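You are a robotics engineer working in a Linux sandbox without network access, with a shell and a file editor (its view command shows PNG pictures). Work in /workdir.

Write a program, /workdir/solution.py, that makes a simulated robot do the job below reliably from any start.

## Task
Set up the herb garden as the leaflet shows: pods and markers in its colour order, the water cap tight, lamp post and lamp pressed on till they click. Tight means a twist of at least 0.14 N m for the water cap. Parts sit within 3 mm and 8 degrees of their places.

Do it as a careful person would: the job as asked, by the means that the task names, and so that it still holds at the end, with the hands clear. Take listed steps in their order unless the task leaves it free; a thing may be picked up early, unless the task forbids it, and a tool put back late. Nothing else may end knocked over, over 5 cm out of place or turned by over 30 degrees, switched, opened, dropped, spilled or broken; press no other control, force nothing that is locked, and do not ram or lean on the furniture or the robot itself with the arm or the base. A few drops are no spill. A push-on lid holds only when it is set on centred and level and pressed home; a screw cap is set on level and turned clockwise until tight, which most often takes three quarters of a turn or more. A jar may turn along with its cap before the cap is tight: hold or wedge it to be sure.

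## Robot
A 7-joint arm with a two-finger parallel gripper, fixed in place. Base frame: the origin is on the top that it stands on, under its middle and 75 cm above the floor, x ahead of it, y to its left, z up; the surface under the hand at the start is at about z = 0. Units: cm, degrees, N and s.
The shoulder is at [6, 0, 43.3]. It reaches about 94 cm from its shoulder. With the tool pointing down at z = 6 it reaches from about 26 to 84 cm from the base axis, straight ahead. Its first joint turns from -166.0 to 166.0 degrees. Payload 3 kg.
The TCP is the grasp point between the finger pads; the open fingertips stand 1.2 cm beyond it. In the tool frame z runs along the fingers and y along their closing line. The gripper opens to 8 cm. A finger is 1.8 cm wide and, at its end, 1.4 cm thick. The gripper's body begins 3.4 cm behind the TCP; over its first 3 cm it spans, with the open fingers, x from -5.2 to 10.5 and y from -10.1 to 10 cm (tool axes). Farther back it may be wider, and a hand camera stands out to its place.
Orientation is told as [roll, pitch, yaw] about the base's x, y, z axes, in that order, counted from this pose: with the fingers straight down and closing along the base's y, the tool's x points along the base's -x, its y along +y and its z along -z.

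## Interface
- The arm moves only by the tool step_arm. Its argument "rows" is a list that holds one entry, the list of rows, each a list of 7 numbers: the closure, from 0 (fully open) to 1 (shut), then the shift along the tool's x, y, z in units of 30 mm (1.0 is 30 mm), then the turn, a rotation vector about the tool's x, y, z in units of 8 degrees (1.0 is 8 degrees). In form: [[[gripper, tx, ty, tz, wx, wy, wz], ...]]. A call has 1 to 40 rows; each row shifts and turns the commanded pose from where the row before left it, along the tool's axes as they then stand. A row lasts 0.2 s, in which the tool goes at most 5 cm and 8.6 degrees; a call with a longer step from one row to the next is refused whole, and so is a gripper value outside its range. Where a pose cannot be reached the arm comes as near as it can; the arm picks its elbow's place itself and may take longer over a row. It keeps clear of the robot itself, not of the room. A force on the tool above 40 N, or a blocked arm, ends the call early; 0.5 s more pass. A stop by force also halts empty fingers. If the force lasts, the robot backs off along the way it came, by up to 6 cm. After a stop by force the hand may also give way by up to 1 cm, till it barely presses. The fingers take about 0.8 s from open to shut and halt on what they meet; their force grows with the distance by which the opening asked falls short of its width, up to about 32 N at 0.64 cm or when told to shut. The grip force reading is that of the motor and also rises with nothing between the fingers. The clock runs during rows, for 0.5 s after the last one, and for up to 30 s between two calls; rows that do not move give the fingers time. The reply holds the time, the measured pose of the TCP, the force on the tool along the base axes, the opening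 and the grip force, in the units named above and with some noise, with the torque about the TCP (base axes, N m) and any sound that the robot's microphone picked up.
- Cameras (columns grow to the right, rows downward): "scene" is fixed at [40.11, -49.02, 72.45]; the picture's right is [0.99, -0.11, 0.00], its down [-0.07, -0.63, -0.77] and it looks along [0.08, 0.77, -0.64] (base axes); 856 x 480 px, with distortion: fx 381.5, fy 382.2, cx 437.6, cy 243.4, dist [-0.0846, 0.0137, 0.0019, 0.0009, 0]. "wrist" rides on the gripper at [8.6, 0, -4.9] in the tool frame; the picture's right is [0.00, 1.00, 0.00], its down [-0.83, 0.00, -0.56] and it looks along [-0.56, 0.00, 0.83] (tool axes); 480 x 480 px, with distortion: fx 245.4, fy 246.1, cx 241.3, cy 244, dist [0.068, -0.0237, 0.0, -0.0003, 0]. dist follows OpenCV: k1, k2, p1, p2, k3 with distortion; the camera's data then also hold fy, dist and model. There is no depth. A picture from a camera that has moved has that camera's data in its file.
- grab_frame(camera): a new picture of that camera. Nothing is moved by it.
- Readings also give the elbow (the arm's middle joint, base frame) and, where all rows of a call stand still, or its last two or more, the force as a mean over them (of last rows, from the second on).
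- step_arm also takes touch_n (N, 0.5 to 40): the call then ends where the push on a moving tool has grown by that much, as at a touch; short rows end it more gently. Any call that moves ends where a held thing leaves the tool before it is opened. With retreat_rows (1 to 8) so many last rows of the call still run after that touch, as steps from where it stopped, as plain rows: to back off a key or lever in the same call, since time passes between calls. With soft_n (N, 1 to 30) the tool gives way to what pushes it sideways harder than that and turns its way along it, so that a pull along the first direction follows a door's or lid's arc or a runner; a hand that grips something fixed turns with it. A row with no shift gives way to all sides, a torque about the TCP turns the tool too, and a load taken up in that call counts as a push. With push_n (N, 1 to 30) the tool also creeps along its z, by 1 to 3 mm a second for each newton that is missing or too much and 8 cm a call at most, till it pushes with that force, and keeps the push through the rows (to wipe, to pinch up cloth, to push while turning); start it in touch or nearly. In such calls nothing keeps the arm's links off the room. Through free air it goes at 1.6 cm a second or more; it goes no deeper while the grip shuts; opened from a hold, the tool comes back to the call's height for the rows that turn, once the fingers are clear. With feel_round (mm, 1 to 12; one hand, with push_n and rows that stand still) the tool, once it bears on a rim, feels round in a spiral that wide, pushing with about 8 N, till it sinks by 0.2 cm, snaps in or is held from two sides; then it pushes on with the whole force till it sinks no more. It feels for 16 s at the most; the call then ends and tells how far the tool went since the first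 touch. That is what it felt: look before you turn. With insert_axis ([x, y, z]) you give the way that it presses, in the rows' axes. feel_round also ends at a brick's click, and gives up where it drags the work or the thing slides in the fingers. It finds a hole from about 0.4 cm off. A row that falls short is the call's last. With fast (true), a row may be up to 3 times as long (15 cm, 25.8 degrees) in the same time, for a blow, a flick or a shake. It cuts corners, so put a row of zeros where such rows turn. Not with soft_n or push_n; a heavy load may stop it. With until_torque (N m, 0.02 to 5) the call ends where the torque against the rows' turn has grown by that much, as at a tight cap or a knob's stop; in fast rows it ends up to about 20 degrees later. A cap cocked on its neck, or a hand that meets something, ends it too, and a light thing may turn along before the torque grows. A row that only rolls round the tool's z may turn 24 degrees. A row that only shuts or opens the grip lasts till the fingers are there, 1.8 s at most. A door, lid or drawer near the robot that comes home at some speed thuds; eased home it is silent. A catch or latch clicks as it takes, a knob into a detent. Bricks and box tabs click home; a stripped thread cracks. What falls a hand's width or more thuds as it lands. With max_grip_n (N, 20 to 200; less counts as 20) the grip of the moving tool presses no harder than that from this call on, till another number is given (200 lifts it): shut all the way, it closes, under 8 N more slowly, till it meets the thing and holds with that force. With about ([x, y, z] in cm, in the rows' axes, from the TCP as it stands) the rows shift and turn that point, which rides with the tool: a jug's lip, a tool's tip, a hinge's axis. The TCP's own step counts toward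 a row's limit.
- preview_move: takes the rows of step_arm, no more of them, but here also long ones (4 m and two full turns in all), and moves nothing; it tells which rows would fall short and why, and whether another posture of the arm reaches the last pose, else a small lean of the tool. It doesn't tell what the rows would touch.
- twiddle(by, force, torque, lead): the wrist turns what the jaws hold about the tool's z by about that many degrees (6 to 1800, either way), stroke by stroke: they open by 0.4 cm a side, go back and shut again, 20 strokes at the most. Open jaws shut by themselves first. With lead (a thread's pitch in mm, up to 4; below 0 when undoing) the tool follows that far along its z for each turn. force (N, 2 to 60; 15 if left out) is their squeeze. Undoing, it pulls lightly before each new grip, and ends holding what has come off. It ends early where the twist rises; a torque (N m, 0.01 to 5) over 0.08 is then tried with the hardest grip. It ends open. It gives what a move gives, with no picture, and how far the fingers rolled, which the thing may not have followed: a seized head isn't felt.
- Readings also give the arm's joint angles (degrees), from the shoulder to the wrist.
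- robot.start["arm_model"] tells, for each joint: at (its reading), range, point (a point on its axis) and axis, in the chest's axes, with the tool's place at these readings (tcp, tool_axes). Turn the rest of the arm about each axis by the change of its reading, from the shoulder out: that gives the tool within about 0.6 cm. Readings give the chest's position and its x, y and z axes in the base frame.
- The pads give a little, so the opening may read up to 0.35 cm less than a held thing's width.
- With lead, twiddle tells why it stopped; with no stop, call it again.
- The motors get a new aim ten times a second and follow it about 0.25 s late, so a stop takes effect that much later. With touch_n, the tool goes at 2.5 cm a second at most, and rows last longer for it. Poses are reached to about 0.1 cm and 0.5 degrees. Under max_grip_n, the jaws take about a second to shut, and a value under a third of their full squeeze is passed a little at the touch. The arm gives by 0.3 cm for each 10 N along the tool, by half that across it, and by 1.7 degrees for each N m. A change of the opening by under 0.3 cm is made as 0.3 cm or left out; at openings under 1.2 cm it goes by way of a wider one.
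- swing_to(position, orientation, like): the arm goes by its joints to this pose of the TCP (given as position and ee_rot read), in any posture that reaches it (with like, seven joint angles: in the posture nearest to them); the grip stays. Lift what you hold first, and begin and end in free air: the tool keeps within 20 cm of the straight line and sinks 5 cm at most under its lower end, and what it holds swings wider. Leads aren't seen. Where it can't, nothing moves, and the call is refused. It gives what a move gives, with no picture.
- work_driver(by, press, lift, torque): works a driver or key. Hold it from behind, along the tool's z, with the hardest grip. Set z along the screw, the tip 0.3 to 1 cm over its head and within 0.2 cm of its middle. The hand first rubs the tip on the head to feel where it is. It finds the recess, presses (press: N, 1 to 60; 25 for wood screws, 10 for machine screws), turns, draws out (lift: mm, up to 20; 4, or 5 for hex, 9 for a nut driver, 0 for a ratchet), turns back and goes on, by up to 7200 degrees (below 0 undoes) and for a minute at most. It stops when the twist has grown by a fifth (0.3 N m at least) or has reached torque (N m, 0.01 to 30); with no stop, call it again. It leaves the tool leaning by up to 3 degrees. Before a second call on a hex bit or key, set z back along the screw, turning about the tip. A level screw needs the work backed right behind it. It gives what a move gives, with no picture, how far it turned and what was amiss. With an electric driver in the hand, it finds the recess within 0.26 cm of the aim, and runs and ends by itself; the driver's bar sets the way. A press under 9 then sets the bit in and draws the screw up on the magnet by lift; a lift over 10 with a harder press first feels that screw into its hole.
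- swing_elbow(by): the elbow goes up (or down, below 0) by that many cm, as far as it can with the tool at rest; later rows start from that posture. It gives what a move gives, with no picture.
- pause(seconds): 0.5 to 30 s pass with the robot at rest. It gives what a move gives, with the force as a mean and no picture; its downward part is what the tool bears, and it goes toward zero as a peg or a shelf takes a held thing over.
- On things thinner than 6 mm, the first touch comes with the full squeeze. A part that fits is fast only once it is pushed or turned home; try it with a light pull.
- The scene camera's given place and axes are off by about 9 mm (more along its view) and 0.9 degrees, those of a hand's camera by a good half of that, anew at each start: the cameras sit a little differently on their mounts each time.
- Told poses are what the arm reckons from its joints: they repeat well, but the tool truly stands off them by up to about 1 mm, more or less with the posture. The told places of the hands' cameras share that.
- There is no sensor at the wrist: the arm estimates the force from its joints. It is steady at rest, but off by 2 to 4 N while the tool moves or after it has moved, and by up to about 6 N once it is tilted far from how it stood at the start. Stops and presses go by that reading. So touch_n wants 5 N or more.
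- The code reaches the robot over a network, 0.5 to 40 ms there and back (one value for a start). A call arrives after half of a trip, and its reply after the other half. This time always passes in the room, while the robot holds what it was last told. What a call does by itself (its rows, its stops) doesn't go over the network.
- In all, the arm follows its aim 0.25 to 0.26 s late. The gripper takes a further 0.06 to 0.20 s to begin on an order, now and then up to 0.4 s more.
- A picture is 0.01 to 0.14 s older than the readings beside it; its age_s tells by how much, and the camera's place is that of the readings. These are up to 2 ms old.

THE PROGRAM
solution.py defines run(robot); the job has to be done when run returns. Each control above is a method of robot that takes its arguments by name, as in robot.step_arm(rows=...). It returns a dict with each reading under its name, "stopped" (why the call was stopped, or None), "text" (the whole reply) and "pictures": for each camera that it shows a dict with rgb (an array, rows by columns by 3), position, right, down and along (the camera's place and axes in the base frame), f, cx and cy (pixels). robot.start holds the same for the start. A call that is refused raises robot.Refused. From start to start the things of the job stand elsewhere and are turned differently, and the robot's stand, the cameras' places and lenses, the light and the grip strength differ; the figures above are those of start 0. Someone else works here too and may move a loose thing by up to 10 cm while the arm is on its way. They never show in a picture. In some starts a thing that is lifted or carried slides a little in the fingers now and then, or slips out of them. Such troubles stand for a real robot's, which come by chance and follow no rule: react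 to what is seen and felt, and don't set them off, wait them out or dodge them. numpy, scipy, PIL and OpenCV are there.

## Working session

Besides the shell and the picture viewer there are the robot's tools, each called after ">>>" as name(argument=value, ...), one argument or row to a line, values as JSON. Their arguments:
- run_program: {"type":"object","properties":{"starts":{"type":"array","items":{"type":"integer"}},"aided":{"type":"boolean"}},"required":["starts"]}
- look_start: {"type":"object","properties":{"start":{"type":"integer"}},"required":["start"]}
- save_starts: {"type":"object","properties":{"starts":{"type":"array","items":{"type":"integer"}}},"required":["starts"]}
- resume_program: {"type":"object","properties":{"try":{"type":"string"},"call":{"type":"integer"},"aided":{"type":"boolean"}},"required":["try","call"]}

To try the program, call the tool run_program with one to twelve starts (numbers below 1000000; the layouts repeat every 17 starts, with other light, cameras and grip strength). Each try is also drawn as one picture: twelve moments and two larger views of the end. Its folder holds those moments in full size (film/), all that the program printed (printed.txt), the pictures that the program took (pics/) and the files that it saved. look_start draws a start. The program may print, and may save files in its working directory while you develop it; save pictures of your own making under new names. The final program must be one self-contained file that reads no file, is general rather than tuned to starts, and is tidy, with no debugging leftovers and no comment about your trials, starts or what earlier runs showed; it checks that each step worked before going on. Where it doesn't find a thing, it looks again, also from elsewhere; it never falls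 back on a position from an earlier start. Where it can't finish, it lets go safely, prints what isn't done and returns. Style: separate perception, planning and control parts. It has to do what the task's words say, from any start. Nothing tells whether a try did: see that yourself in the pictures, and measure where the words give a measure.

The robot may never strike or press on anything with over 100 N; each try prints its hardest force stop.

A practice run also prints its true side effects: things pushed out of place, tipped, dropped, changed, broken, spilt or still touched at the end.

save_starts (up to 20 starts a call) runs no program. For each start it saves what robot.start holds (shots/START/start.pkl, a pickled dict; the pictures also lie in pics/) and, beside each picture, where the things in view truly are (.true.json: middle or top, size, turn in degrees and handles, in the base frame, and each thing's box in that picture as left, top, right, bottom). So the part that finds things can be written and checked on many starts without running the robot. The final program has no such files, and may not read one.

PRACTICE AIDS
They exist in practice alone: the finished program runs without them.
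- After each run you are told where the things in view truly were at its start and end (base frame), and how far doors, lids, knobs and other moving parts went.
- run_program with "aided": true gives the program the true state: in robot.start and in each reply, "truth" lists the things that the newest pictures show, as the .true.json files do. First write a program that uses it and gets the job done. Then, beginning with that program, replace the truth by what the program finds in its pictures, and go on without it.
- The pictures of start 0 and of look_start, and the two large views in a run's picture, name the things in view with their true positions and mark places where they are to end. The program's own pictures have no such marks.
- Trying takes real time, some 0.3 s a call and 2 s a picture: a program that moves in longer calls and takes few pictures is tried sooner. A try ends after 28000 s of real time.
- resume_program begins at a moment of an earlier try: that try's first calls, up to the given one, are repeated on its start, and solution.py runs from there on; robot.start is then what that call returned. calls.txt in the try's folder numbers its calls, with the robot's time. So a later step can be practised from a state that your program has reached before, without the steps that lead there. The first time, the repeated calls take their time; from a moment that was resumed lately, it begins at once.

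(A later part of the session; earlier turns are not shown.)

```bash
cd /workdir && sed -n 1,290p src/40_perception.py
```

```text
# ======================================================================================
# Perception
# ======================================================================================

COARSE = 5          # pixels to a cell of a depth picture
PAD = 34            # empty cells round the searched space
FINE = (0.5, 0.3, 0.2, 0.1)     # how far edges are looked for in the rounds of a fit
PLAIN = 18          # a part is in plain view when so many points of its outline are
CELL = 0.6          # the size of the cells in which the work space is searched
# For each colour: its hue, how far the hue may stray, and the least saturation and brightness.
HUES = {'red': (356, 14.5, 0.42, 0.2), 'orange': (19.5, 5.5, 0.66, 0.25), 'yellow': (50, 12, 0.52, 0.22),
        'green': (135, 35, 0.3, 0.1), 'blue': (226, 14, 0.3, 0.3), 'purple': (272, 22, 0.28, 0.16)}


def ramp(value, zero, one):
    return np.clip((value - zero) / (one - zero), 0, 1)


def sample(image, uv):
    """The image's values at the places uv (last axis: column, row)."""
    count = uv.size // 2
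    grid = np.zeros((count // 1024 + 1, 1024, 2), np.float32)
    grid.reshape(-1, 2)[:count] = uv.reshape(-1, 2)
    values = cv2.remap(image, grid, None, cv2.INTER_LINEAR, borderMode=cv2.BORDER_REPLICATE)
    return values.reshape(-1, *image.shape[2:])[:count].reshape(uv.shape[:-1] + image.shape[2:])


@dataclass
class Eye:
    """The hand's camera: how it sits on its mount, and the gains that take its colour cast out."""
    mount: Pose = field(default_factory=Pose)
    balance: np.ndarray = field(default_factory=lambda: np.ones(3, np.float32))


class View:
    """A picture of the hand's camera."""

    def __init__(self, eye, picture, tool, opening):
        self.eye, self.tool = eye, tool
        u, _, vt = np.linalg.svd(np.array([picture['right'], picture['down'], picture['along']], float).T)
        self.told = Pose(picture['position'], u @ vt)
        self.focal = np.array([picture['f'], picture.get('fy', picture['f'])], float)
        self.centre = np.array([picture['cx'], picture['cy']], float)
        self.distortion = np.array(picture.get('dist', np.zeros(5)), float)
        self.rgb = cv2.GaussianBlur(np.asarray(picture['rgb'], np.float32) / 255, (0, 0), 0.6)
        self.size = np.array(self.rgb.shape[1::-1])
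        self.hand = Obstacles([s.placed(tool) for s in hand_solids(opening)])
        self.tints = {}

    @property
    def camera(self):
        return self.told * self.eye.mount

    def project(self, points, camera=None):
        local = (camera or self.camera).inv()(points)
        flat = np.clip(local[..., :2] / np.maximum(local[..., 2:], 0.01), -1.3, 1.3)
        x, y = flat[..., 0], flat[..., 1]
        k1, k2, p1, p2, k3 = self.distortion
        r2 = x * x + y * y
        radial = 1 + r2 * (k1 + r2 * (k2 + r2 * k3))
        bent = np.stack([x * radial + 2 * p1 * x * y + p2 * (r2 + 2 * x * x),
                         y * radial + 2 * p2 * x * y + p1 * (r2 + 2 * y * y)], -1)
        return np.where(local[..., 2:] > 1, bent * self.focal + self.centre, -99.0)

    def frames(self, uv):
        return ((uv > 3) & (uv < self.size - 4)).all(-1)

    def sees(self, points, things, grow=0.12):
        eye = self.camera.p
        return (self.frames(self.project(points)) & (self.hand.entry(eye, points, 0.15) > 1).all(0)
                & (things.entry(eye, points, grow) > 1).all(0))

    def depths(self, things, grow):
        """A coarse picture of how far each ray goes before it meets one of the things."""
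        grid = np.stack(np.meshgrid(*[np.arange(COARSE / 2, n, COARSE) for n in self.size]), -1)
        matrix = np.array([[self.focal[0], 0, self.centre[0]], [0, self.focal[1], self.centre[1]], [0, 0, 1]])
        flat = cv2.undistortPoints(grid.reshape(-1, 1, 2), matrix, self.distortion)[:, 0]
        rays = self.camera(unit(np.c_[flat, np.ones(len(flat))]))
        return np.concatenate([things.entry(self.camera.p, some, grow).min(0, initial=999)
                               for some in np.array_split(rays, 12)]).reshape(grid.shape[:2])

    def tint(self, name):
        """How well each pixel agrees with a tint, from 0 to 1."""
        if name not in self.tints:
            self.tints[name] = tint_map(self.rgb * self.eye.balance, name).astype(np.float32)
        return self.tints[name]

    def slopes(self, name):
        """The gradient of a tint's picture."""
        if (name, 'slopes') not in self.tints:
            self.tints[name, 'slopes'] = np.dstack(np.gradient(cv2.GaussianBlur(self.tint(name), (0, 0), 0.8))[::-1])
        return self.tints[name, 'slopes']

    def outline(self, corners, pose, spacing=4.0):
        """Points on the outline of a convex body (in its frame), and the outward directions in the picture."""
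        local = (self.camera.inv() * pose)(corners)
        flat = local[:, :2] / np.maximum(local[:, 2:], 0.5) * self.focal
        loop = cv2.convexHull(flat.astype(np.float32), returnPoints=False)[:, 0]
        loop = np.r_[loop, loop[0]]
        length = np.r_[0, np.cumsum(np.linalg.norm(np.diff(flat[loop], axis=0), axis=1) + 1e-9)]
        count = int(np.clip(length[-1] / spacing, 8, 120))
        at = (np.arange(count) + 0.5) * length[-1] / count
        k = np.searchsorted(length, at) - 1
        a, b = corners[loop[k]], corners[loop[k + 1]]
        points = a + ((at - length[k]) / (length[k + 1] - length[k]))[:, None] * (b - a)
        tangent = unit(self.project(pose(points + 0.02 * unit(b - a))) - self.project(pose(points)))
        return points, tangent[:, ::-1] * [1, -1]

    def edges(self, uv, normals, tint, reach):
        """How far along each normal the likeliest edge of a patch of that tint lies, and how clear it is."""
        steps = np.arange(-np.ceil(reach) - 2.5, np.ceil(reach) + 2.6, 0.5)
        places = uv[:, None] + normals[:, None] * steps[:, None]
        colours, member = sample(self.rgb, places), sample(self.tint(tint), places)
        change = np.linalg.norm(colours[:, 5:-3] - colours[:, 3:-5], axis=2)
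        level = (colours[:, 8:] + colours[:, :-8]).mean(2) / 2
        contrast = np.linalg.norm(colours[:, 7:-1] - colours[:, 1:-7], axis=2) / (level + 0.12)
        polarity = 1.0 if tint == 'any' else ramp(member[:, :-8] - member[:, 8:], 0.0, 0.2)
        steps, clear = steps[5:-5], (ramp(contrast, 0.06, 0.3) * polarity)[:, 1:-1]
        before, here, after = change[:, :-2], change[:, 1:-1], change[:, 2:]
        clear *= (here >= before) & (here > after)
        rows, best = np.arange(len(uv)), (clear * here ** 0.5 * np.exp(-(steps / reach) ** 2)).argmax(1)
        before, here, after = before[rows, best], here[rows, best], after[rows, best]
        return steps[best] + 0.25 * np.clip((before - after) / np.minimum(before - 2 * here + after, -1e-9), -1, 1), clear[rows, best]


def tint_map(rgb, name):
    hue, saturation, value = np.moveaxis(cv2.cvtColor(rgb, cv2.COLOR_RGB2HSV), 2, 0)
    blueness = (rgb[..., 2] - rgb[..., 0]) / (value + 0.1)
    if name in HUES:
        middle, stray, vivid, bright = HUES[name]
        return (ramp(abs((hue - middle + 180) % 360 - 180), 1.2 * stray, 0.7 * stray)
                * ramp(saturation, vivid - 0.08, vivid + 0.08) * ramp(value, 0.6 * bright, 1.2 * bright))
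    if name == 'black':
        return ramp(np.log(value + 0.04), np.log(0.42), np.log(0.09))
    if name == 'glass':
        return ramp(blueness, -0.35, 0.16) * ramp(value, 0.15, 0.5) * ramp(saturation * (blueness > 0), 0.5, 0.35)
    if name == 'white':
        return ramp(value, 0.35, 0.75) * ramp(saturation + 0.2 * (blueness < 0), 0.5, 0.3)
    return 1 - np.sqrt(value) if name == 'any' else 1 - value


@dataclass
class Contour:
    """The visible part of one body's outline in one view."""
    view: View
    body: Body
    points: np.ndarray
    normals: np.ndarray


def contours_of(looks, pose, views, things, floor=-np.inf):
    found = []
    for view in views:
        if not view.frames(view.project(pose(looks.corners))).any():
            continue
        eye = pose.inv()(view.camera.p)
        for k, body in enumerate(looks.bodies):
            if not body.lying and abs(pose.R[2, 2]) < 0.7:
                continue
            points, normals = view.outline(body.corners, pose)
            keep = view.sees(pose(points), things) & looks.shows(k, eye, points) & (pose(points)[:, 2] > floor)
            if keep.sum() > 2:
                found.append(Contour(view, body, points[keep], normals[keep]))
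    return found


def find_edges(contour, pose, reach):
    """The edges near a contour: their places in the picture, their offsets and how clear they are."""
    view, points = contour.view, pose(contour.points)
    uv = view.project(points)
    pixels = np.clip(reach * view.focal[0] / np.linalg.norm(points.mean(0) - view.camera.p), 1.6, 25)
    offsets, clear = view.edges(uv, contour.normals, contour.body.tint, pixels)
    return uv + offsets[:, None] * contour.normals, offsets, clear, pixels


def fit(looks, views, things, model, count, reaches, floor=-np.inf):
    """Fits the outlines to the edges in the views. model(x) gives the pose and the camera's mount for
    count numbers x that are expected to be about 0, give or take 1. Returns the numbers."""
    x = np.zeros(count)
    eye = views[0].eye
    for reach in reaches:
        pose, eye.mount = model(x)
        trials = [model(x + 1e-3 * e) for e in np.eye(count)]
        errors, slopes, weights, scales = [], [], [], []
        for c in contours_of(looks, pose, views, things, floor):
            target, offsets, clear, pixels = find_edges(c, pose, reach)
            moved = np.array([c.view.project(p(c.points), c.view.told * mount) for p, mount in trials])
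            slopes.append((((moved - target) * c.normals).sum(2) + offsets).T / 1e-3)
            errors.append(offsets)
            weights.append(clear * c.body.weight)
            scales.append(np.full(len(clear), 0.25 + pixels / 5))
        if not errors:
            break
        errors, slopes, weights, scales = map(np.concatenate, (errors, slopes, weights, scales))
        step = np.zeros(count)
        for widen in (3, 2, 1, 1, 1):
            w = weights / (1 + ((errors - slopes @ step) / (widen * scales)) ** 2) / (2 * scales) ** 2
            step = np.linalg.solve(slopes.T * w @ slopes + np.eye(count), slopes.T * w @ errors - x)
        x += step
    eye.mount = model(x)[1]
    return x


@dataclass
class Match:
    """How well a thing at some pose agrees with the pictures."""
    share: float                # of its visible outline that lies on edges
    visible: float              # the number of points on that outline
    views: int                  # in how many views most of what is visible does so


def match_of(looks, pose, views, things, floor=-np.inf):
    hits, totals = np.zeros((2, len(views)))
    for c in contours_of(looks, pose, views, things, floor):
        _, offsets, clear, pixels = find_edges(c, pose, 0.1)
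        hits[views.index(c.view)] += c.body.weight * (clear * ramp(abs(offsets) / pixels, 1.1, 0.5)).sum()
        totals[views.index(c.view)] += c.body.weight * len(clear)
    return Match(hits.sum() / (totals.sum() + 3), totals.sum(), int((hits > 0.4 * totals + 2).sum()))


def shifted(pose, motion, centre):
    """The pose after a shift and a turn (six numbers) about a point."""
    return pose.turned(turn(motion[3:]), centre).moved(motion[:3])


def fit_trough(views, trough, things, reaches, with_mount):
    """The trough's pose from its openings; with views from many sides, the camera's mount as well."""
    mount = views[0].eye.mount
    spread = np.r_[1.0, 1.0, 0.01 if with_mount else 0.5, 0, 0, 2.0, np.repeat([0.5, 0.6], 3) * with_mount]

    def model(x):
        x = x * spread
        return shifted(trough, x[:6], trough.p), mount * Pose(x[6:9], turn(x[9:]))

    return model(fit(TROUGH_LOOKS, views, things, model, 12, reaches))[0]


def track_trough(views, trough, things):
    """The trough where it has slid to, and the match of its openings there."""
    mount, spread = views[0].eye.mount, np.array([0.4, 0.4, 0, 0, 0, 0.4])

    def model(x):
        return shifted(trough, x * spread, trough.p), mount

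    pose = model(fit(TROUGH_LOOKS, views, things, model, 6, (0.6, 0.4, 0.2, 0.1)))[0]
    return pose, match_of(TROUGH_LOOKS, pose, views, things)


def find_trough(view):
    """Looks for the trough's row of holes in one view."""
    step, radius = 0.15, HOLE_RADIUS
    xs, ys = np.arange(*AREA[0], step), np.arange(*AREA[1], step)
    plane = np.stack([*np.meshgrid(xs, ys), np.full((len(ys), len(xs)), BOARD_TOP + TROUGH_HEIGHT)], -1)
    uv = view.project(plane)
    grey = cv2.GaussianBlur(sample(view.rgb.mean(2), uv), (0, 0), 1.5)
    slope = np.array(np.gradient(grey))[::-1]
    slope *= view.frames(uv) / (np.linalg.norm(slope, axis=0) + 0.01)
    offset = np.array(np.meshgrid(*[np.arange(-18, 19) * step] * 2))
    rim = np.exp(-((np.hypot(*offset) - radius) / step) ** 2)
    roundness = sum(cv2.filter2D(s, -1, o / radius * rim / rim.sum()) for s, o in zip(slope, offset))
    peaks = (roundness > 0.55) & (roundness == cv2.dilate(roundness, np.ones((21, 21))))
    holes = plane[peaks][np.argsort(-roundness[peaks])[:8]]
    found = []
    for first, last in itertools.permutations(holes, 2):
        if abs(np.linalg.norm(first - last) / np.linalg.norm(HOLES[0] - HOLES[-1]) - 1) < 0.08:
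            R = turn_onto(Y, first - last) if (first - last)[1] > 0 else turn_onto(-Y, first - last) @ about(2, 180)
            guess = Pose((first + last) / 2 - R @ (HOLES[0] + HOLES[-1]) / 2, R)
            pose = fit_trough([view], guess, Obstacles([]), (0.8, 0.5, 0.3, 0.2), False)
            found.append((match_of(TROUGH_LOOKS, pose, [view], Obstacles([])).share, pose))
    support, pose = max(found, key=lambda f: f[0], default=(0, None))
    return Pose([*pose.p[:2], BOARD_TOP + TROUGH_HEIGHT], pose.R) if support > 0.72 else None


def balance_of(views, trough):
    """The gains that make the trough's top grey."""
    points = trough([(x, y, 0) for x in (-3.3, 2.8) for y in range(-10, 17, 2)])
    white = np.median(np.vstack([sample(v.rgb, v.project(points))[v.sees(points, Obstacles([]))] for v in views]), 0)
    return (white.mean() / white).astype(np.float32)


def read_leaflet(view, trough):
    """The colours in the leaflet's plan of the garden, beginning at the end that is far from the blue cap, or None."""
    step = 0.1
    ys, zs = np.arange(24, -24, -step), np.arange(22, 0, -step)
    face = np.stack([np.zeros((len(zs), len(ys))), *np.meshgrid(ys, zs)], -1)
    uv = view.project((trough * LEAFLET_FACE)(face))
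    rgb = sample(view.rgb, uv)
    paper = cv2.medianBlur((rgb * 255).astype(np.uint8), 61).astype(np.float32) + 5
```

```bash
cd /workdir && sed -n 291,540p src/40_perception.py
```

```text
    hue, saturation, _ = np.moveaxis(cv2.cvtColor(cv2.GaussianBlur(rgb / paper, (0, 0), 2.5), cv2.COLOR_RGB2HSV), 2, 0)
    vivid = ramp(saturation, 0.12, 0.3) * view.frames(uv)
    ink = {name: cv2.blur(ramp(abs((hue - HUES[name][0] + 180) % 360 - 180), 32, 16) * vivid, (9, 9))
           for name in COLOURS + ('blue',)}
    readings = []
    for pitch in np.arange(2.3, 3.2, 0.1) / step:
        row = {(name, k): np.roll(ink[name], (round(0.3 * pitch), round((4.05 - k) * pitch)), (0, 1))
               for name in COLOURS for k in range(4)}
        readings += [(np.minimum.reduce([ink['blue']] + [row[name, k] for k, name in enumerate(order)]).max(), order)
                     for order in itertools.permutations(COLOURS)]
    score, order = max(readings)
    return order if score > 0.3 and all(s < score / 2 for s, other in readings if other != order) else None


def floor_of(part):
    return part.pose.p[2] + part.depth + 0.1 if part.depth else -np.inf


def fit_part(part, views, things, reaches, spread=None, frame=None):
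    """The part moved to where its outlines fit best, and the match there. The spread tells how far it may shift
    along and turn about the axes of the frame; without one it keeps resting as it does."""
    frame = frame or Pose(part.pose(part.looks.anchor))
    if spread is None:
        spread = (1, 1, 0, 0, 0, 0 if part.kind.round else 12) if part.standing else (1, 1, 0.1, 1, 1, 15)
    free = np.diag(spread)[np.flatnonzero(spread)]
    mount = views[0].eye.mount

    def model(x):
        motion = x @ free
        return shifted(part.pose, np.r_[frame.R @ motion[:3], frame.R @ motion[3:]], frame.p), mount

    pose = model(fit(part.looks, views, things, model, len(free), reaches, floor_of(part)))[0]
    return replace(part, pose=pose), match_of(part.looks, pose, views, things, floor_of(part))


def sweep(part, views, things, reach, step=0.15):
    """The part slid over its top to where its outlines lie best on edges, and the share of them that then do."""
    line = np.arange(-int(reach / step), int(reach / step) + 1) * step
    shifts = np.stack(np.meshgrid(line, line), -1).reshape(-1, 2).astype(np.float32)
    score, total = np.zeros(len(shifts)), 8.0
    for c in contours_of(part.looks, part.pose, views, things, floor_of(part)):
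        every = 1 + len(c.points) // 40
        points, normals = part.pose(c.points[::every]), c.normals[::every].astype(np.float32)
        uv = c.view.project(points)
        rates = np.array([(c.view.project(points + axis) - c.view.project(points - axis)).ravel() / 2 for axis in (X, Y)])
        slopes = sample(c.view.slopes(c.body.tint), uv + (shifts @ rates).reshape(len(shifts), -1, 2))
        fall = -(slopes[..., 0] * normals[:, 0] + slopes[..., 1] * normals[:, 1])
        evidence = np.tanh(abs(fall) / 0.03) if c.body.tint == 'any' else np.tanh(np.maximum(fall, -0.02) / 0.07)
        score += every * c.body.weight * evidence.sum(1)
        total += every * c.body.weight * len(points)
    best = (score / total - 0.01 * (shifts ** 2).sum(1) / reach ** 2).argmax()
    return replace(part, pose=part.pose.moved(np.r_[shifts[best], 0])), score[best] / total


def align(part, views, things, reach):
    """As sweep, but the part may turn on its top as well."""
    best = sweep(part, views, things, reach)
    for angle in () if part.kind.round and part.standing else (16, 8, 4):
        part = best[0]
        turned = [replace(part, pose=part.pose.turned(about(2, a), part.middle)) for a in (angle, -angle)]
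        best = max([best] + [sweep(t, views, things, 0.9) for t in turned], key=lambda f: f[1])
    return best


def refit(part, views, things):
    """The part where the views show it, near the place where it was, and the match there."""
    fitted, match = fit_part(part, views, things, FINE)
    if part.parked:
        shoulder = Pose(part.pose(part.depth * Z), turn_onto(part.pose.R[:, 2], Z) @ part.pose.R)
        leaning = [replace(part, pose=shoulder * Pose(R=about(1, lean)) * Pose(-part.depth * Z)) for lean in (0, 18, -18, 28, -28)]
        fits = [fit_part(guess, views, things, FINE, (0.3, 0.3, 0.05, 0.5, 4 * (k > 0), 12), shoulder) for k, guess in enumerate(leaning)]
        return max(fits, key=lambda f: f[1].share + 0.15 * f[0].standing)
    if match.share < 0.55 and match.visible > PLAIN:
        farther, other = fit_part(sweep(part, views, things, 1.5)[0], views, things, FINE)
        if other.share > match.share + 0.15:
            return farther, other
    return fitted, match


def fit_held(part, view, things, suspect):
    """The part where the view shows it in the fingers, or None if it doesn't tell. Unless the part is
    suspected to have slid, it takes clear evidence to believe that it has."""
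    closing, pivot = view.tool.R[:, 1], view.tool(PAD_MIDDLE * Z)
    level = Pose(pivot, turn_onto(Y, closing * [1, 1, 0] + 1e-6))
    near = (0.1, 0.03, 0.02, 0.2, 1.0, 0.2) if part.kind in (MARKER, CAP) else (0.01, 0.01, 0.01, 0.1, 0.2, 0.1)
    stayed, staying = fit_part(part, [view], things, FINE[1:], near, level)
    slides = [(0, 0), (0.5, 0), (1.0, 0)] + [(0, side * angle) for angle in (12, 26, 42) for side in (1, -1)]
    guesses = [replace(part, pose=part.pose.moved(-drop * Z).turned(turn(angle * closing), pivot))
               for drop, angle in slides[:5 if staying.share > 0.4 else None]]
    slid, match = max((fit_part(guess, [view], things, FINE, (0.3, 0.03, 0.3, 0.5, 4, 0.5), level) for guess in guesses),
                      key=lambda f: f[1].share - 0.006 * part.pose.gap_to(f[0].pose)[1])
    print('         held: staying %.2f slid %.2f' % (staying.share, match.share), 'foot', slid.pose.p - part.pose.p, 'turn', view.tool.R.T @ turn_of(slid.pose.R @ part.pose.R.T), 'stayed', stayed.pose.p - part.pose.p) #dev
    convincing = max(staying.share + (0.15 if suspect else 0.33), 0.72 if part.kind is MARKER else 0.55)
    return slid if match.share > convincing else stayed if staying.share > 0.7 else None


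def probes_of(bodies, pose, floor):
    """Points inside the bodies, and points round them."""
    corners = pose(np.vstack([b.corners for b in bodies]))
    points = np.random.default_rng(0).uniform(corners.min(0) - 1.5, corners.max(0) + 1.5, (20000, 3))
    points = points[points[:, 2] > floor]
    distance = Obstacles([b.solid.placed(pose) for b in bodies]).distance(points)
    return points[distance < 0.15 + 0.3 * distance.min()][:40], points[abs(distance - 1.0) < 0.2]


@functools.lru_cache(None)
def rests_of(kind):
    """The ways in which a kind of part can rest with its anchor over the origin: the pose and the depth in a holder,
    points that then show the part's tint and points round them that don't."""
    looks = looks_of(kind, 'own')
    found = []
    for tilt, depth in [(tilt, 0.0) for tilt in kind.tilts] + [(0 * Y, kind.holder)] * (kind.holder > 0):
        R = turn(tilt)
        standing = abs(R[2, 2]) > 0.99
        corners = looks.corners @ R.T
        pose = Pose(-(R @ looks.anchor) * [1, 1, 0] - (corners[:, 2].min() - 0.2 * (kind is MARKER and standing)) * Z, R)
        bodies = [b for b in looks.bodies if b.tint == looks.tint or not standing and b.tint == 'any']
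        inner, outer = probes_of(bodies[:1] if kind is DOME and standing else bodies, pose, depth)
        outer = outer[outer[:, 2] > inner[:, 2].mean()][:40]
        turns = [0] if standing and kind.round else range(0, 180 if standing else 360, 6 if kind in (LAMP, POST) else 15)
        found += [(Pose(R=about(2, yaw)) * pose, depth, inner @ about(2, yaw).T, outer @ about(2, yaw).T) for yaw in turns]
    return found


def likeness(votes, cells, inner, outer):
    """For each cell: how well the votes round it agree with a shape, given by points inside and round it."""
    strides = np.array(votes.strides) // votes.itemsize
    inner, outer = (votes.take((cells @ strides)[:, None] + np.rint(p / CELL).astype(int) @ strides, mode='wrap') for p in (inner, outer))
    return inner.mean(1) - 0.6 * outer.mean(1)


class Search:
    """Finds parts in views from several sides. Each cell of the space gets the share of the views in which it
    shows a tint; where these fit the shape of a resting part, the part's outlines are fitted to the pictures."""

    def __init__(self, views, area=AREA):
        self.views = views
        self.low = np.r_[area[:, 0], 0.3]
        axes = [np.arange(a, b, CELL) for a, b in zip(self.low, np.r_[area[:, 1], 19.0])]
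        cells = np.stack(np.meshgrid(*axes, indexing='ij'), -1)
        self.shape, cells = cells.shape[:3], cells.reshape(-1, 3)
        self.sights = []
        for view in views:
            uv = np.vstack([view.project(some).astype(np.float32) for some in np.array_split(cells, 20)])
            inside = np.flatnonzero(view.frames(uv)).astype(np.int32)
            column, row = (uv[inside] // COARSE).astype(np.int16).T
            self.sights.append((inside, uv[inside], row * int(view.size[0] // COARSE) + column,
                                np.linalg.norm(cells[inside] - view.camera.p, axis=1).astype(np.float32)))

    def votes(self, tint, scene):
        tints = {'white', 'glass'} if tint in ('white', 'glass') else {tint}
        alike = [s for part in scene.parts for s in part.solids() if any(b.tint in tints for b in part.looks.bodies)]
        alike += [s.placed(scene.trough) for s in [LEAFLET] + TROUGH_SOLIDS * (tint in ('white', 'glass'))]
        alike += STAND * (tint in ('black', 'white', 'glass'))
        things, alike = scene.obstacles(), Obstacles(alike)
        total, count = np.zeros((2, np.prod(self.shape)), np.float32)
        for view, (inside, uv, ray, distance) in zip(self.views, self.sights):
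            depth = np.minimum(view.depths(things, 0.0), view.depths(view.hand, 0.25))
            depth[view.depths(alike, 0.3) < depth + 0.5] = 0
            seen = distance < depth.ravel()[ray]
            total[inside] += seen * sample(ramp(view.tint(tint), 0.45, 0.8), uv)
            count[inside] += seen
        return np.pad((total / (count + 0.5)).reshape(self.shape), (0, PAD))

    def guesses(self, kind, colour, scene, votes):
        """Poses in which the part may rest, the likeliest first; a few for each spot."""
        columns = np.argwhere(votes.max(2) > 0.4)
        xy = self.low[:2] + CELL * columns
        found = []
        for level, valid in scene.levels(xy, 0.6):
            places, cells = xy[valid], np.c_[columns[valid], np.zeros(valid.sum(), int)]
            for pose, depth, *points in rests_of(kind) if valid.any() else []:
                if depth and level != BOARD_TOP:
                    continue
                score = likeness(votes, cells, *(p + (level - self.low[2]) * Z for p in points))
                found += [(score[k], places[k], level, pose, depth) for k in np.argsort(-score)[:250] if score[k] > 0.1]
        middles, spots = np.zeros((0, 2)), []
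        for score, place, level, pose, depth in sorted(found, key=lambda f: -f[0]):
            middle = place + pose(kind.height / 2 * Z)[:2]
            near = np.flatnonzero(np.hypot(*(middles - middle).T) < 2.6)
            if not len(near):
                middles, near = np.vstack([middles, middle]), [len(spots)]
                spots.append({})
            rivals = spots[near[0]].setdefault((level, round(pose.R[2, 2], 1), round(pose.R[2, 1], 1)), [])
            if len(rivals) < (1 if abs(pose.R[2, 2]) > 0.99 and kind.round else 8):
                if all((pose.R * other.pose.R).sum() < 2.88 for _, other in rivals):
                    rivals.append((score, Part(kind, pose.moved(np.r_[place, level]), colour, depth)))
        spots = [sorted(sum(spot.values(), []), key=lambda f: -f[0]) for spot in spots]
        return [[part for score, part in spot if score > 0.35 * spot[0][0]] for spot in spots]

    def best_rest(self, guesses, things):
        """Of the guesses for one spot the one that fits best, and its match."""
        swept = sorted((sweep(guess, self.views, things, 2.2) for guess in guesses), key=lambda f: -f[1])
        rivals = [part for part, score in swept[:4] if score > max(0.25, swept[0][1] - 0.2)]
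        fits = [fit_part(align(part, self.views, things, 0.6)[0], self.views, things, FINE) for part in rivals]
        if DEBUG: print('      ', guesses[0], guesses[0].middle, [(round(f[1], 2), round(angle_between(f[0].pose.R[:, 2], Z))) for f in swept[:5]], [(round(f[1].share, 2), f[1].views, round(angle_between(f[0].pose.R[:, 2], Z))) for f in fits]) #dev
        fits += [fit_part(replace(part, pose=part.pose.turned(about(2, 180), part.middle)), self.views, things, FINE)
                 for part, _ in fits if part.kind is DOME and not part.standing]
        return max(fits, key=lambda f: f[1].share + 0.1 * f[0].upright, default=(None, Match(0, 0, 0)))

    def tumbled(self, kind, colour, votes, things):
        """The best fit of a part that need not rest flat on a top, and its match."""
        looks = looks_of(kind, colour)
        bodies = [b for b in looks.bodies if b.tint in (looks.tint, 'any')]
        centre = np.vstack([b.corners for b in bodies]).mean(0)
        inner, outer = probes_of(bodies, Pose(-centre), -np.inf)
        cells = np.argwhere(votes > 0.6)
        cells = cells[::1 + len(cells) // 1500]
        guesses = []
        for R in Rotation.random(500, 0).as_matrix() if len(cells) else []:
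            score = likeness(votes, cells, inner @ R.T, outer[:60] @ R.T)
            guesses.append((score.max(), Part(kind, Pose(self.low + CELL * cells[score.argmax()] - R @ centre, R), colour)))
        distinct = []
        for score, part in sorted(guesses, key=lambda f: -f[0]):
            axes = [2] if kind.round else [0, 2]
            if len(distinct) < 14 and score > 0.2 and all(
                    np.linalg.norm(part.middle - other.middle) > 1.5 or (abs(part.pose.R[:, 0] @ other.pose.R[:, 0]) < 0.93 and 0 in axes)
                    or part.pose.R[:, 2] @ other.pose.R[:, 2] < 0.93 for other in distinct):
                distinct.append(part)
        fits = [fit_part(part, self.views, things, (1.0, 0.7, 0.5) + FINE, (1, 1, 1, 20, 20, 20), Pose(part.middle)) for part in distinct]
        part, match = max(fits, key=lambda f: f[1].share, default=(None, Match(0, 0, 0)))
        return part and replace(part, tumbled=True, sure=False), match

    def find(self, kind, colour, count, scene):
        """Up to so many parts of a kind that are not yet in the scene."""
        for view in self.views:
            view.tints.clear()
        things, votes, found = scene.obstacles(), self.votes(looks_of(kind, colour).tint, scene), []
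        for guesses in self.guesses(kind, colour, scene, votes)[:count + 6]:
            if any(np.linalg.norm(guesses[0].middle - part.middle) < 3 for part, _ in found):
                continue
            part, match = self.best_rest(guesses, things)
            if match.share > 0.4 and match.views > 1 and things.distance(part.middle) > -0.3:
                found.append((replace(part, sure=part.upright and match.share > 0.62), match.share + 0.15 * part.upright))
            if sum(part.sure for part, _ in found) >= count:
                break
        if sum(merit > 0.7 for _, merit in found) < count:
            part, match = self.tumbled(kind, colour, votes, things)
            print('      tumbled', part, part and (part.middle, part.pose.R[:, 2]), match, [m for _, m in found]) #dev
            if match.share > 0.55 and match.views > 1:
                found.append((part, match.share - 0.15))
        best = []
        for part, _ in sorted(found, key=lambda f: -f[1]):
            if len(best) < count and all(np.linalg.norm(part.middle - other.middle) > 3 for other in best):
                best.append(part)
        return best
```

```bash
cd /workdir && sed -n 1,310p src/50_planning.py
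```

```text
# ======================================================================================
# Planning
# ======================================================================================

HAND_MARGIN, FINGER_MARGIN, ARM_MARGIN, SWING_MARGIN = 0.3, 0.15, 1.0, 1.3
WEDGE = 10.0        # how far the hand rolls to get a finger in between two markers
JOINT_WEIGHT = np.array([1.0, 1.0, 1.0, 1.0, 0.7, 0.7, 0.4])


@dataclass
class Grasp:
    pose: Pose                  # the tool in the part's frame
    width: float
    opening: float
    merit: float = 0.0
    rough: bool = False         # whether the part may turn as the fingers shut


@dataclass
class Access:
    """A way of the tool from free air down to a pose, and the postures in which the arm can go it."""
    way: list                   # in free air, just clear of the part, at the part
    postures: np.ndarray
    goal: Pose                  # the part's pose when the tool is at the way's end
    tight: np.ndarray = None    # the side of the part, if any, at which a finger has to wedge itself in


@dataclass
class Transfer:
    grasp: Grasp
    pick: Access
    place: Access
    score: float


@functools.lru_cache(None)
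def fingers(opening):
    return Cloud(finger_skin(opening))


def contact_points(solid, heading):
    """Where the two pads meet a solid when they close along its y turned by heading; and the width."""
    across, along, _ = abs(about(2, heading).T @ solid.half) if not solid.round else (0, solid.half[0], 0)
    side = np.array([(x, along, z) for x in spaced(-across, across, 0.15) for z in spaced(-solid.half[2], solid.half[2], 0.1)])
    side = side @ about(2, heading).T
    return solid.pose(side), solid.pose(side * [-1, -1, 1]), 2 * along


def contact_patch(side, p, R):
    """The extent and the area of the contact that lies well inside the pad, for each TCP place p."""
    local = (side - p[:, None]) @ R
    x, z = local[..., 0], local[..., 2]
    on_pad = (abs(x) < 0.78) & (abs(z - PAD_MIDDLE) < PAD_HALF - 0.08)
    extent = [np.where(on_pad, v, -9).max(1) - np.where(on_pad, v, 9).min(1) for v in (x, z)]
    return np.where(on_pad.any(1), np.hypot(*extent), 0), 0.015 * on_pad.sum(1)


def tip_depth(pitch):
    """How far the fingertips reach below the TCP."""
    return abs(about(1, pitch)[2]) @ [0.9, 0, TIP]


@functools.lru_cache(None)
def grasps_of(kind):
    """The ways to hold a kind of part. Round parts may be held from any side; one side is listed."""
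    body = Obstacles(kind.solids)
    found = []
    for heading, solid in itertools.product([0] if kind.round else range(0, 360, 90), [kind.solids[k] for k in kind.holds]):
        left, right, width = contact_points(solid, heading)
        top = solid.pose.p[2] + solid.half[2]
        half = solid.half[0 if heading % 180 == 0 else 1]
        reach = max(half + 0.6, 1.04)
        step = 0.21 if reach < 1.1 else 0.3
        sideways = [-0.4, 0, 0.4] if kind.round else list(spaced(-reach, reach, step))
        heights = top + np.r_[np.arange(0.8, -0.6, -step), np.arange(-0.8, -min(3.0, 2 * solid.half[2]), -0.6)]
        for pitch in kind.pitches:
            flat = [np.sign(pitch) * (tip_depth(90 - abs(pitch)) - half + room) for room in (0.2, 0.28) if half < 0.7 and abs(pitch) > 40]
            p = np.array([(u, 0, h) for u in sideways + flat for h in heights]) @ about(2, heading).T
            R = about(2, heading) @ about(1, pitch) @ DOWN
            span, area = np.minimum(contact_patch(left, p, R), contact_patch(right, p, R))
            off_middle = np.hypot(*(p + PAD_MIDDLE * R[:, 2])[:, :2].T)
            merit = np.minimum(span, 1.3) - 4 * np.exp(-span / 0.35) - 0.5 * off_middle - off_middle ** 2 / 4 - abs(pitch) / 50
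            merit -= 0 if solid.round else 4 * np.exp(-area / 0.22)
            usable = np.flatnonzero(span > 0.25)
            axes = np.broadcast_to(R, (len(usable), 3, 3))
            free = body.clearance(HAND, p[usable], axes, 1.0) > 0.6
            free &= body.clearance(fingers(round(width + 0.4, 1)), p[usable], axes, 0.3) > 0.1
            found += [Grasp(Pose(p[k], R), width, round(width + 2 * kind.spare, 1), merit[k]) for k in usable[free]]
    for side, rise in itertools.product((90, -90), (0.0, 0.5)) if kind is POD else ():
        end_to_end = Pose((PAD_MIDDLE + rise, 0, kind.height / 2), about(0, side) @ about(1, 90) @ DOWN)
        found.append(Grasp(end_to_end, kind.height, FULL_OPENING, -2 - rise))
    return found


def pinches_of(part):
    """Rough grasps that take a part from above across its middle, however it lies."""
    skin, frame = part.pose(part.kind.cloud.points), sides_of(part.kind, part.pose)[0]
    body, middle = Obstacles(part.solids()), skin.mean(0)
    found = []
    for heading, pitch in itertools.product(range(0, 360, 10), range(-45, 46, 15)):
        level = about(2, heading)
        R = level @ about(1, pitch) @ DOWN
        lowest = skin[:, 2].min() + 0.2 + tip_depth(pitch)
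        for aside, height in itertools.product((0, 0.7, -0.7, 1.5, -1.5), {max(middle[2] + rise, lowest) for rise in (0, 0.7, 1.4)}):
            p = np.r_[middle[:2], height] + aside * level[:, 0]
            x, y, z = ((skin - p) @ R).T
            on_pad = (abs(x) < 0.85) & (abs(z - PAD_MIDDLE) < PAD_HALF - 0.05)
            on_core = on_pad & (abs(x) < 0.35)
            passed = (abs((skin - p) @ level[:, 0]) < 1.2 + abs(pitch) / 45) & (skin[:, 2] > height - tip_depth(pitch) - 0.3)
            if on_core.sum() < 4:
                continue
            centre, width = (y[on_pad].min() + y[on_pad].max()) / 2, np.ptp(y[on_pad])
            slant = np.ptp(y[(abs(x) < 0.9) & (abs(z) < 1.5)]) - np.ptp(y[on_core])
            opening = np.ceil(4 * abs(y[passed] - centre).max() + 1.6) / 2
            if slant < 0.75 and opening <= FULL_OPENING:
                merit = -abs(aside) - 0.5 * (height - middle[2]) - abs(pitch) / 40 - 4 * slant - 0.2 * opening
                found.append(Grasp(Pose(p + centre * R[:, 1], R), width, opening, merit, True))
    free = body.clearance(HAND, *stacked([grasp.pose for grasp in found]), 1.0) > 0.6
    return [replace(grasp, pose=frame.inv() * grasp.pose) for grasp in itertools.compress(found, free)]


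def ease_of(obstacles, p, R, opening):
    """A score for how freely the hand stands at each pose; minus infinity where it does not fit."""
    ease = np.full(len(p), -np.inf)
    body = body_room(p, R)
    k = np.flatnonzero(body > 0)
    tips = obstacles.clearance(fingers(opening), p[k], R[k], 1.0, FINGER_MARGIN)
    k, tips = k[tips > FINGER_MARGIN], tips[tips > FINGER_MARGIN]
    hand = obstacles.clearance(HAND, p[k], R[k], 2.5, HAND_MARGIN)
    ease[k] = np.where(hand > HAND_MARGIN, -6 * np.exp(-hand / 0.7) - 6 * np.exp(-tips / 0.2)
                       - 2 * np.exp(-body[k] / 0.3), -np.inf)
    return ease


def posture_cost(q):
    """Postures near joint limits, with a lying upper arm or a twisted elbow cost more."""
    return (100 * np.exp(-joint_room(q) / 6) + 0.5 * np.maximum(abs(q[:, 2]) - 45, 0) + 10 * np.maximum(q[:, 3] - 160, 0)
            + 1.5 * np.maximum(-q[:, 1] - 25, 0) + 25 * np.exp(-(q[:, 1] / 4) ** 2))


def arm_room(obstacles, q):
    """The clearance of the arm's links from the room and from the hand's camera."""
    centres, radii = arm_balls(q)
    R, elbow, _, tcp = link_frames(q)
    camera = tcp + R[6] @ (CAMERA.p - Z)
    own = (np.linalg.norm(centres - camera[:, None], axis=2) - radii - 2.0).min(1)
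    return np.minimum.reduce([(obstacles.distance(centres) - radii).min(1), own, obstacles.distance(elbow) - 8])


def bearable(q):
    return (joint_room(q) > 3) & (q[..., 1] > -60) & (abs(q[..., 2]) < 125)


def swingable(q):
    return bearable(q) & (q[..., 3] < 164.5)


def strain_of(p, R):
    """For each pose and each family of postures, the cost of the easiest one; infinite if there is none."""
    q, index = solve_postures(p, R, 6.0)
    keep = bearable(q) & (family_of(q) >= 0)
    q, index = q[keep], index[keep]
    strain = np.full((len(p), 3), np.inf)
    np.minimum.at(strain, (index, family_of(q)), posture_cost(q))
    return strain / 50 + [0, 0.4, 0.4]


def sound_postures(obstacles, tool, step=4.0):
    q = postures(tool, step)
    q = q[swingable(q)]
    return q[arm_room(obstacles, q) > ARM_MARGIN] if len(q) else q


def free_postures(obstacles, tool):
    """The postures in which the open hand can stand at a pose well clear of all things."""
    at = stacked([tool])
    room = min(body_room(*at)[0], *(obstacles.clearance(cloud, *at, 3.0)[0] for cloud in (HAND, fingers(FULL_OPENING))))
    return sound_postures(obstacles, tool) if room > SWING_MARGIN else np.zeros((0, 7))


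def viewpoints(place, height):
    """For each of several sides, poses from which the hand's camera looks at a place; the better ones first."""
    bearing = np.degrees(np.arctan2(place[1] - SHOULDER[1], place[0] - SHOULDER[0]))
    for side in (0, 80, -80, 150, 40, -40):
        poses = []
        for rise, pitch in itertools.product((0, 5, 11, 18), (5, 25, 42)):
            R = tool_pose(place, bearing + side, pitch).R
            sight = R @ about(1, -24) @ Z
            poses.append(Pose(place + sight * (height + rise) / sight[2] - R @ CAMERA.p, R))
        yield poses


def along(way, step, turn_step):
    """The poses along a way, with no longer steps than given."""
    poses = [way[0]]
    for a, b in zip(way, way[1:]):
        shift, angle = a.gap_to(b)
        count = int(np.ceil(max(shift / step, angle / turn_step, 1e-6)))
        poses += [a.toward(b, (k + 1) / count) for k in range(count)]
    return poses


def followers(obstacles, way):
    """The postures at a way's first pose from which the arm can follow it with little self-motion."""
    poses = along(way, 2.0, 8.0)
    first = q = sound_postures(obstacles, poses[0], 3.0)
    for pose in poses[1:]:
        every = postures(pose, 1.0)
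        if not len(q) or not len(every):
            return first[:0]
        change = np.linalg.norm(every - q[:, None], axis=2)
        q = every[change.argmin(1)]
        keep = (change.min(1) < 22) & (joint_room(q) > 2.5) & (arm_room(obstacles, q) > ARM_MARGIN)
        first, q = first[keep], q[keep]
    return first


def wedge_roll(tight):
    return turn(WEDGE * np.cross(tight, Z))


def with_roll(way, tight):
    """A way down to a part, with the roll of the hand that a tight side calls for."""
    return way if tight is None else way[:-1] + [way[-1].moved(0.5 * Z).turned(wedge_roll(tight)), way[-1]]


def leading_edge(tool, opening, marker, tight):
    """The lowest point of the pad (tool frame) that goes into the gap beside a marker."""
    y = np.sign(tool.R[:, 1] @ tight) * opening / 2
    pad = np.array([(x, y, z) for x in spaced(-0.9, 0.9, 0.05) for z in spaced(PAD_MIDDLE - PAD_HALF, TIP, 0.05)])
    local = (marker.pose.inv() * tool)(pad)
    return pad[(local[:, 2] + 99 * (abs(local[:, 0]) > MARKER.solids[1].half[0])).argmin()]


def find_access(obstacles, tool, opening, kind, part_pose, depth, family, tight):
    """A way between a pose at a part and free air, for the open hand and for the hand with the part."""
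    held = tool.inv() * part_pose
    drawn = tool.moved(max(depth + 0.6, 2.0) * Z)
    itself = Obstacles([s.placed(part_pose) for s in kind.solids])
    outward = unit((tool.p - SHOULDER) * [1, 1, 0])
    at = stacked([tool])
    hand_limit = min(0.8 * obstacles.clearance(HAND, *at, 1.0)[0], 0.7)
    finger_limit = min(0.8 * obstacles.clearance(fingers(opening), *at, 1.0)[0], 0.4)
    rise = max(7.6 - (drawn.p - tool.p)[2], 2.0)
    legs = [Z, unit(Z + 0.5 * outward), unit(Z - tool.R[:, 2]), unit(Z + outward), unit(Z + 0.6 * Y), unit(Z - 0.6 * Y)]
    upright = turn_of(turn_onto(tool.R[:, 2], -Z))
    rightings = (0, 0.8) if 10 < np.linalg.norm(upright) < 35 else (0,)
    found = []
    for righting, length, leg in itertools.product(rightings, (rise, rise + 4, rise / 2), legs):
        way = [drawn.moved(length * leg).turned(turn(righting * upright)), drawn, tool]
        if not (family_of(sound_postures(obstacles, way[0])) == family).any():
            continue
        poses = along(with_roll(way, tight), 0.5, 3.0)
        p, R = stacked(poses)
        upper = along(way[:2], 0.5, 3.0)
        carried = stacked([t * held for t in upper])
        if min(itself.clearance(cloud, *stacked(upper), 0.5).min() for cloud in (HAND, fingers(opening))) < 0.2:
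            continue
        hand, tips = obstacles.clearance(HAND, p, R, 2.0), obstacles.clearance(fingers(opening), p, R, 2.0)
        load = obstacles.clearance(kind.cloud, *carried, 2.0)
        body = body_room(p, R)
        if (body.min() > 0 and hand.min() > hand_limit and tips.min() > finger_limit
                and load.min() > np.clip(load[-1] - 0.05, -0.3, 0.25) and min(hand[0], tips[0], load[0], body[0]) > SWING_MARGIN):
            q = followers(obstacles, with_roll(way, tight))
            q = q[family_of(q) == family]
            if len(q):
                found.append((posture_cost(q).min() + 3 * len(found), Access(way, q, part_pose, tight)))
                if found[-1][0] < 45 or len(found) > 4:
                    break
    return min(found, key=lambda f: f[0], default=(0, None))[1]


class Site:
    """The poses of the tool at a part, with a score for each grasp, each family of postures and each side.
    All sides but the first cost the handicap."""

    def __init__(self, obstacles, kind, goals, depth, grasps, banned, tight=None, handicap=0.0):
        self.obstacles, self.kind, self.depth, self.grasps, self.tight = obstacles, kind, depth, grasps, tight
        self.part_poses, self.banned = [side for goal in goals for side in sides_of(kind, goal)], banned
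        self.scores = np.zeros((len(grasps), 3, len(self.part_poses)))
        self.handicaps = handicap * (np.arange(len(self.part_poses)) > 0)
        self.rated = np.zeros(len(grasps), bool)
        self.accesses = {}

    def best(self):
        return self.scores.max(2)

    def rate(self, indices):
        indices = indices[~self.rated[indices]]
        self.rated[indices] = True
        openings = np.array([self.grasps[k].opening for k in indices])
        sp, sR = stacked(self.part_poses)
        for opening in set(openings):
            ks = indices[openings == opening]
            gp, gR = stacked([self.grasps[k].pose for k in ks])
            p, R = np.einsum('sij,gj->gsi', sR, gp) + sp, sR[None] @ gR[:, None]
            p, R = p.reshape(-1, 3), R.reshape(-1, 3, 3)
            ease = ease_of(self.obstacles, p, R, opening)
            if self.tight is not None:
                ease = np.minimum(ease, ease_of(self.obstacles, p + 0.5 * Z, wedge_roll(self.tight) @ R, opening))
            scores = np.repeat((ease - awkwardness(p, R, self.banned))[:, None], 3, 1)
            fit = np.isfinite(scores[:, 0])
            scores[fit] -= strain_of(p[fit] + max(self.depth + 2.0, 5.0) * Z, R[fit])
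            self.scores[ks] = scores.reshape(len(ks), -1, 3).transpose(0, 2, 1) - self.handicaps

    def access(self, k, family):
        """The access for a grasp from its best side; if there is none, that side and its like are marked down."""
        side = self.scores[k, family].argmax()
```

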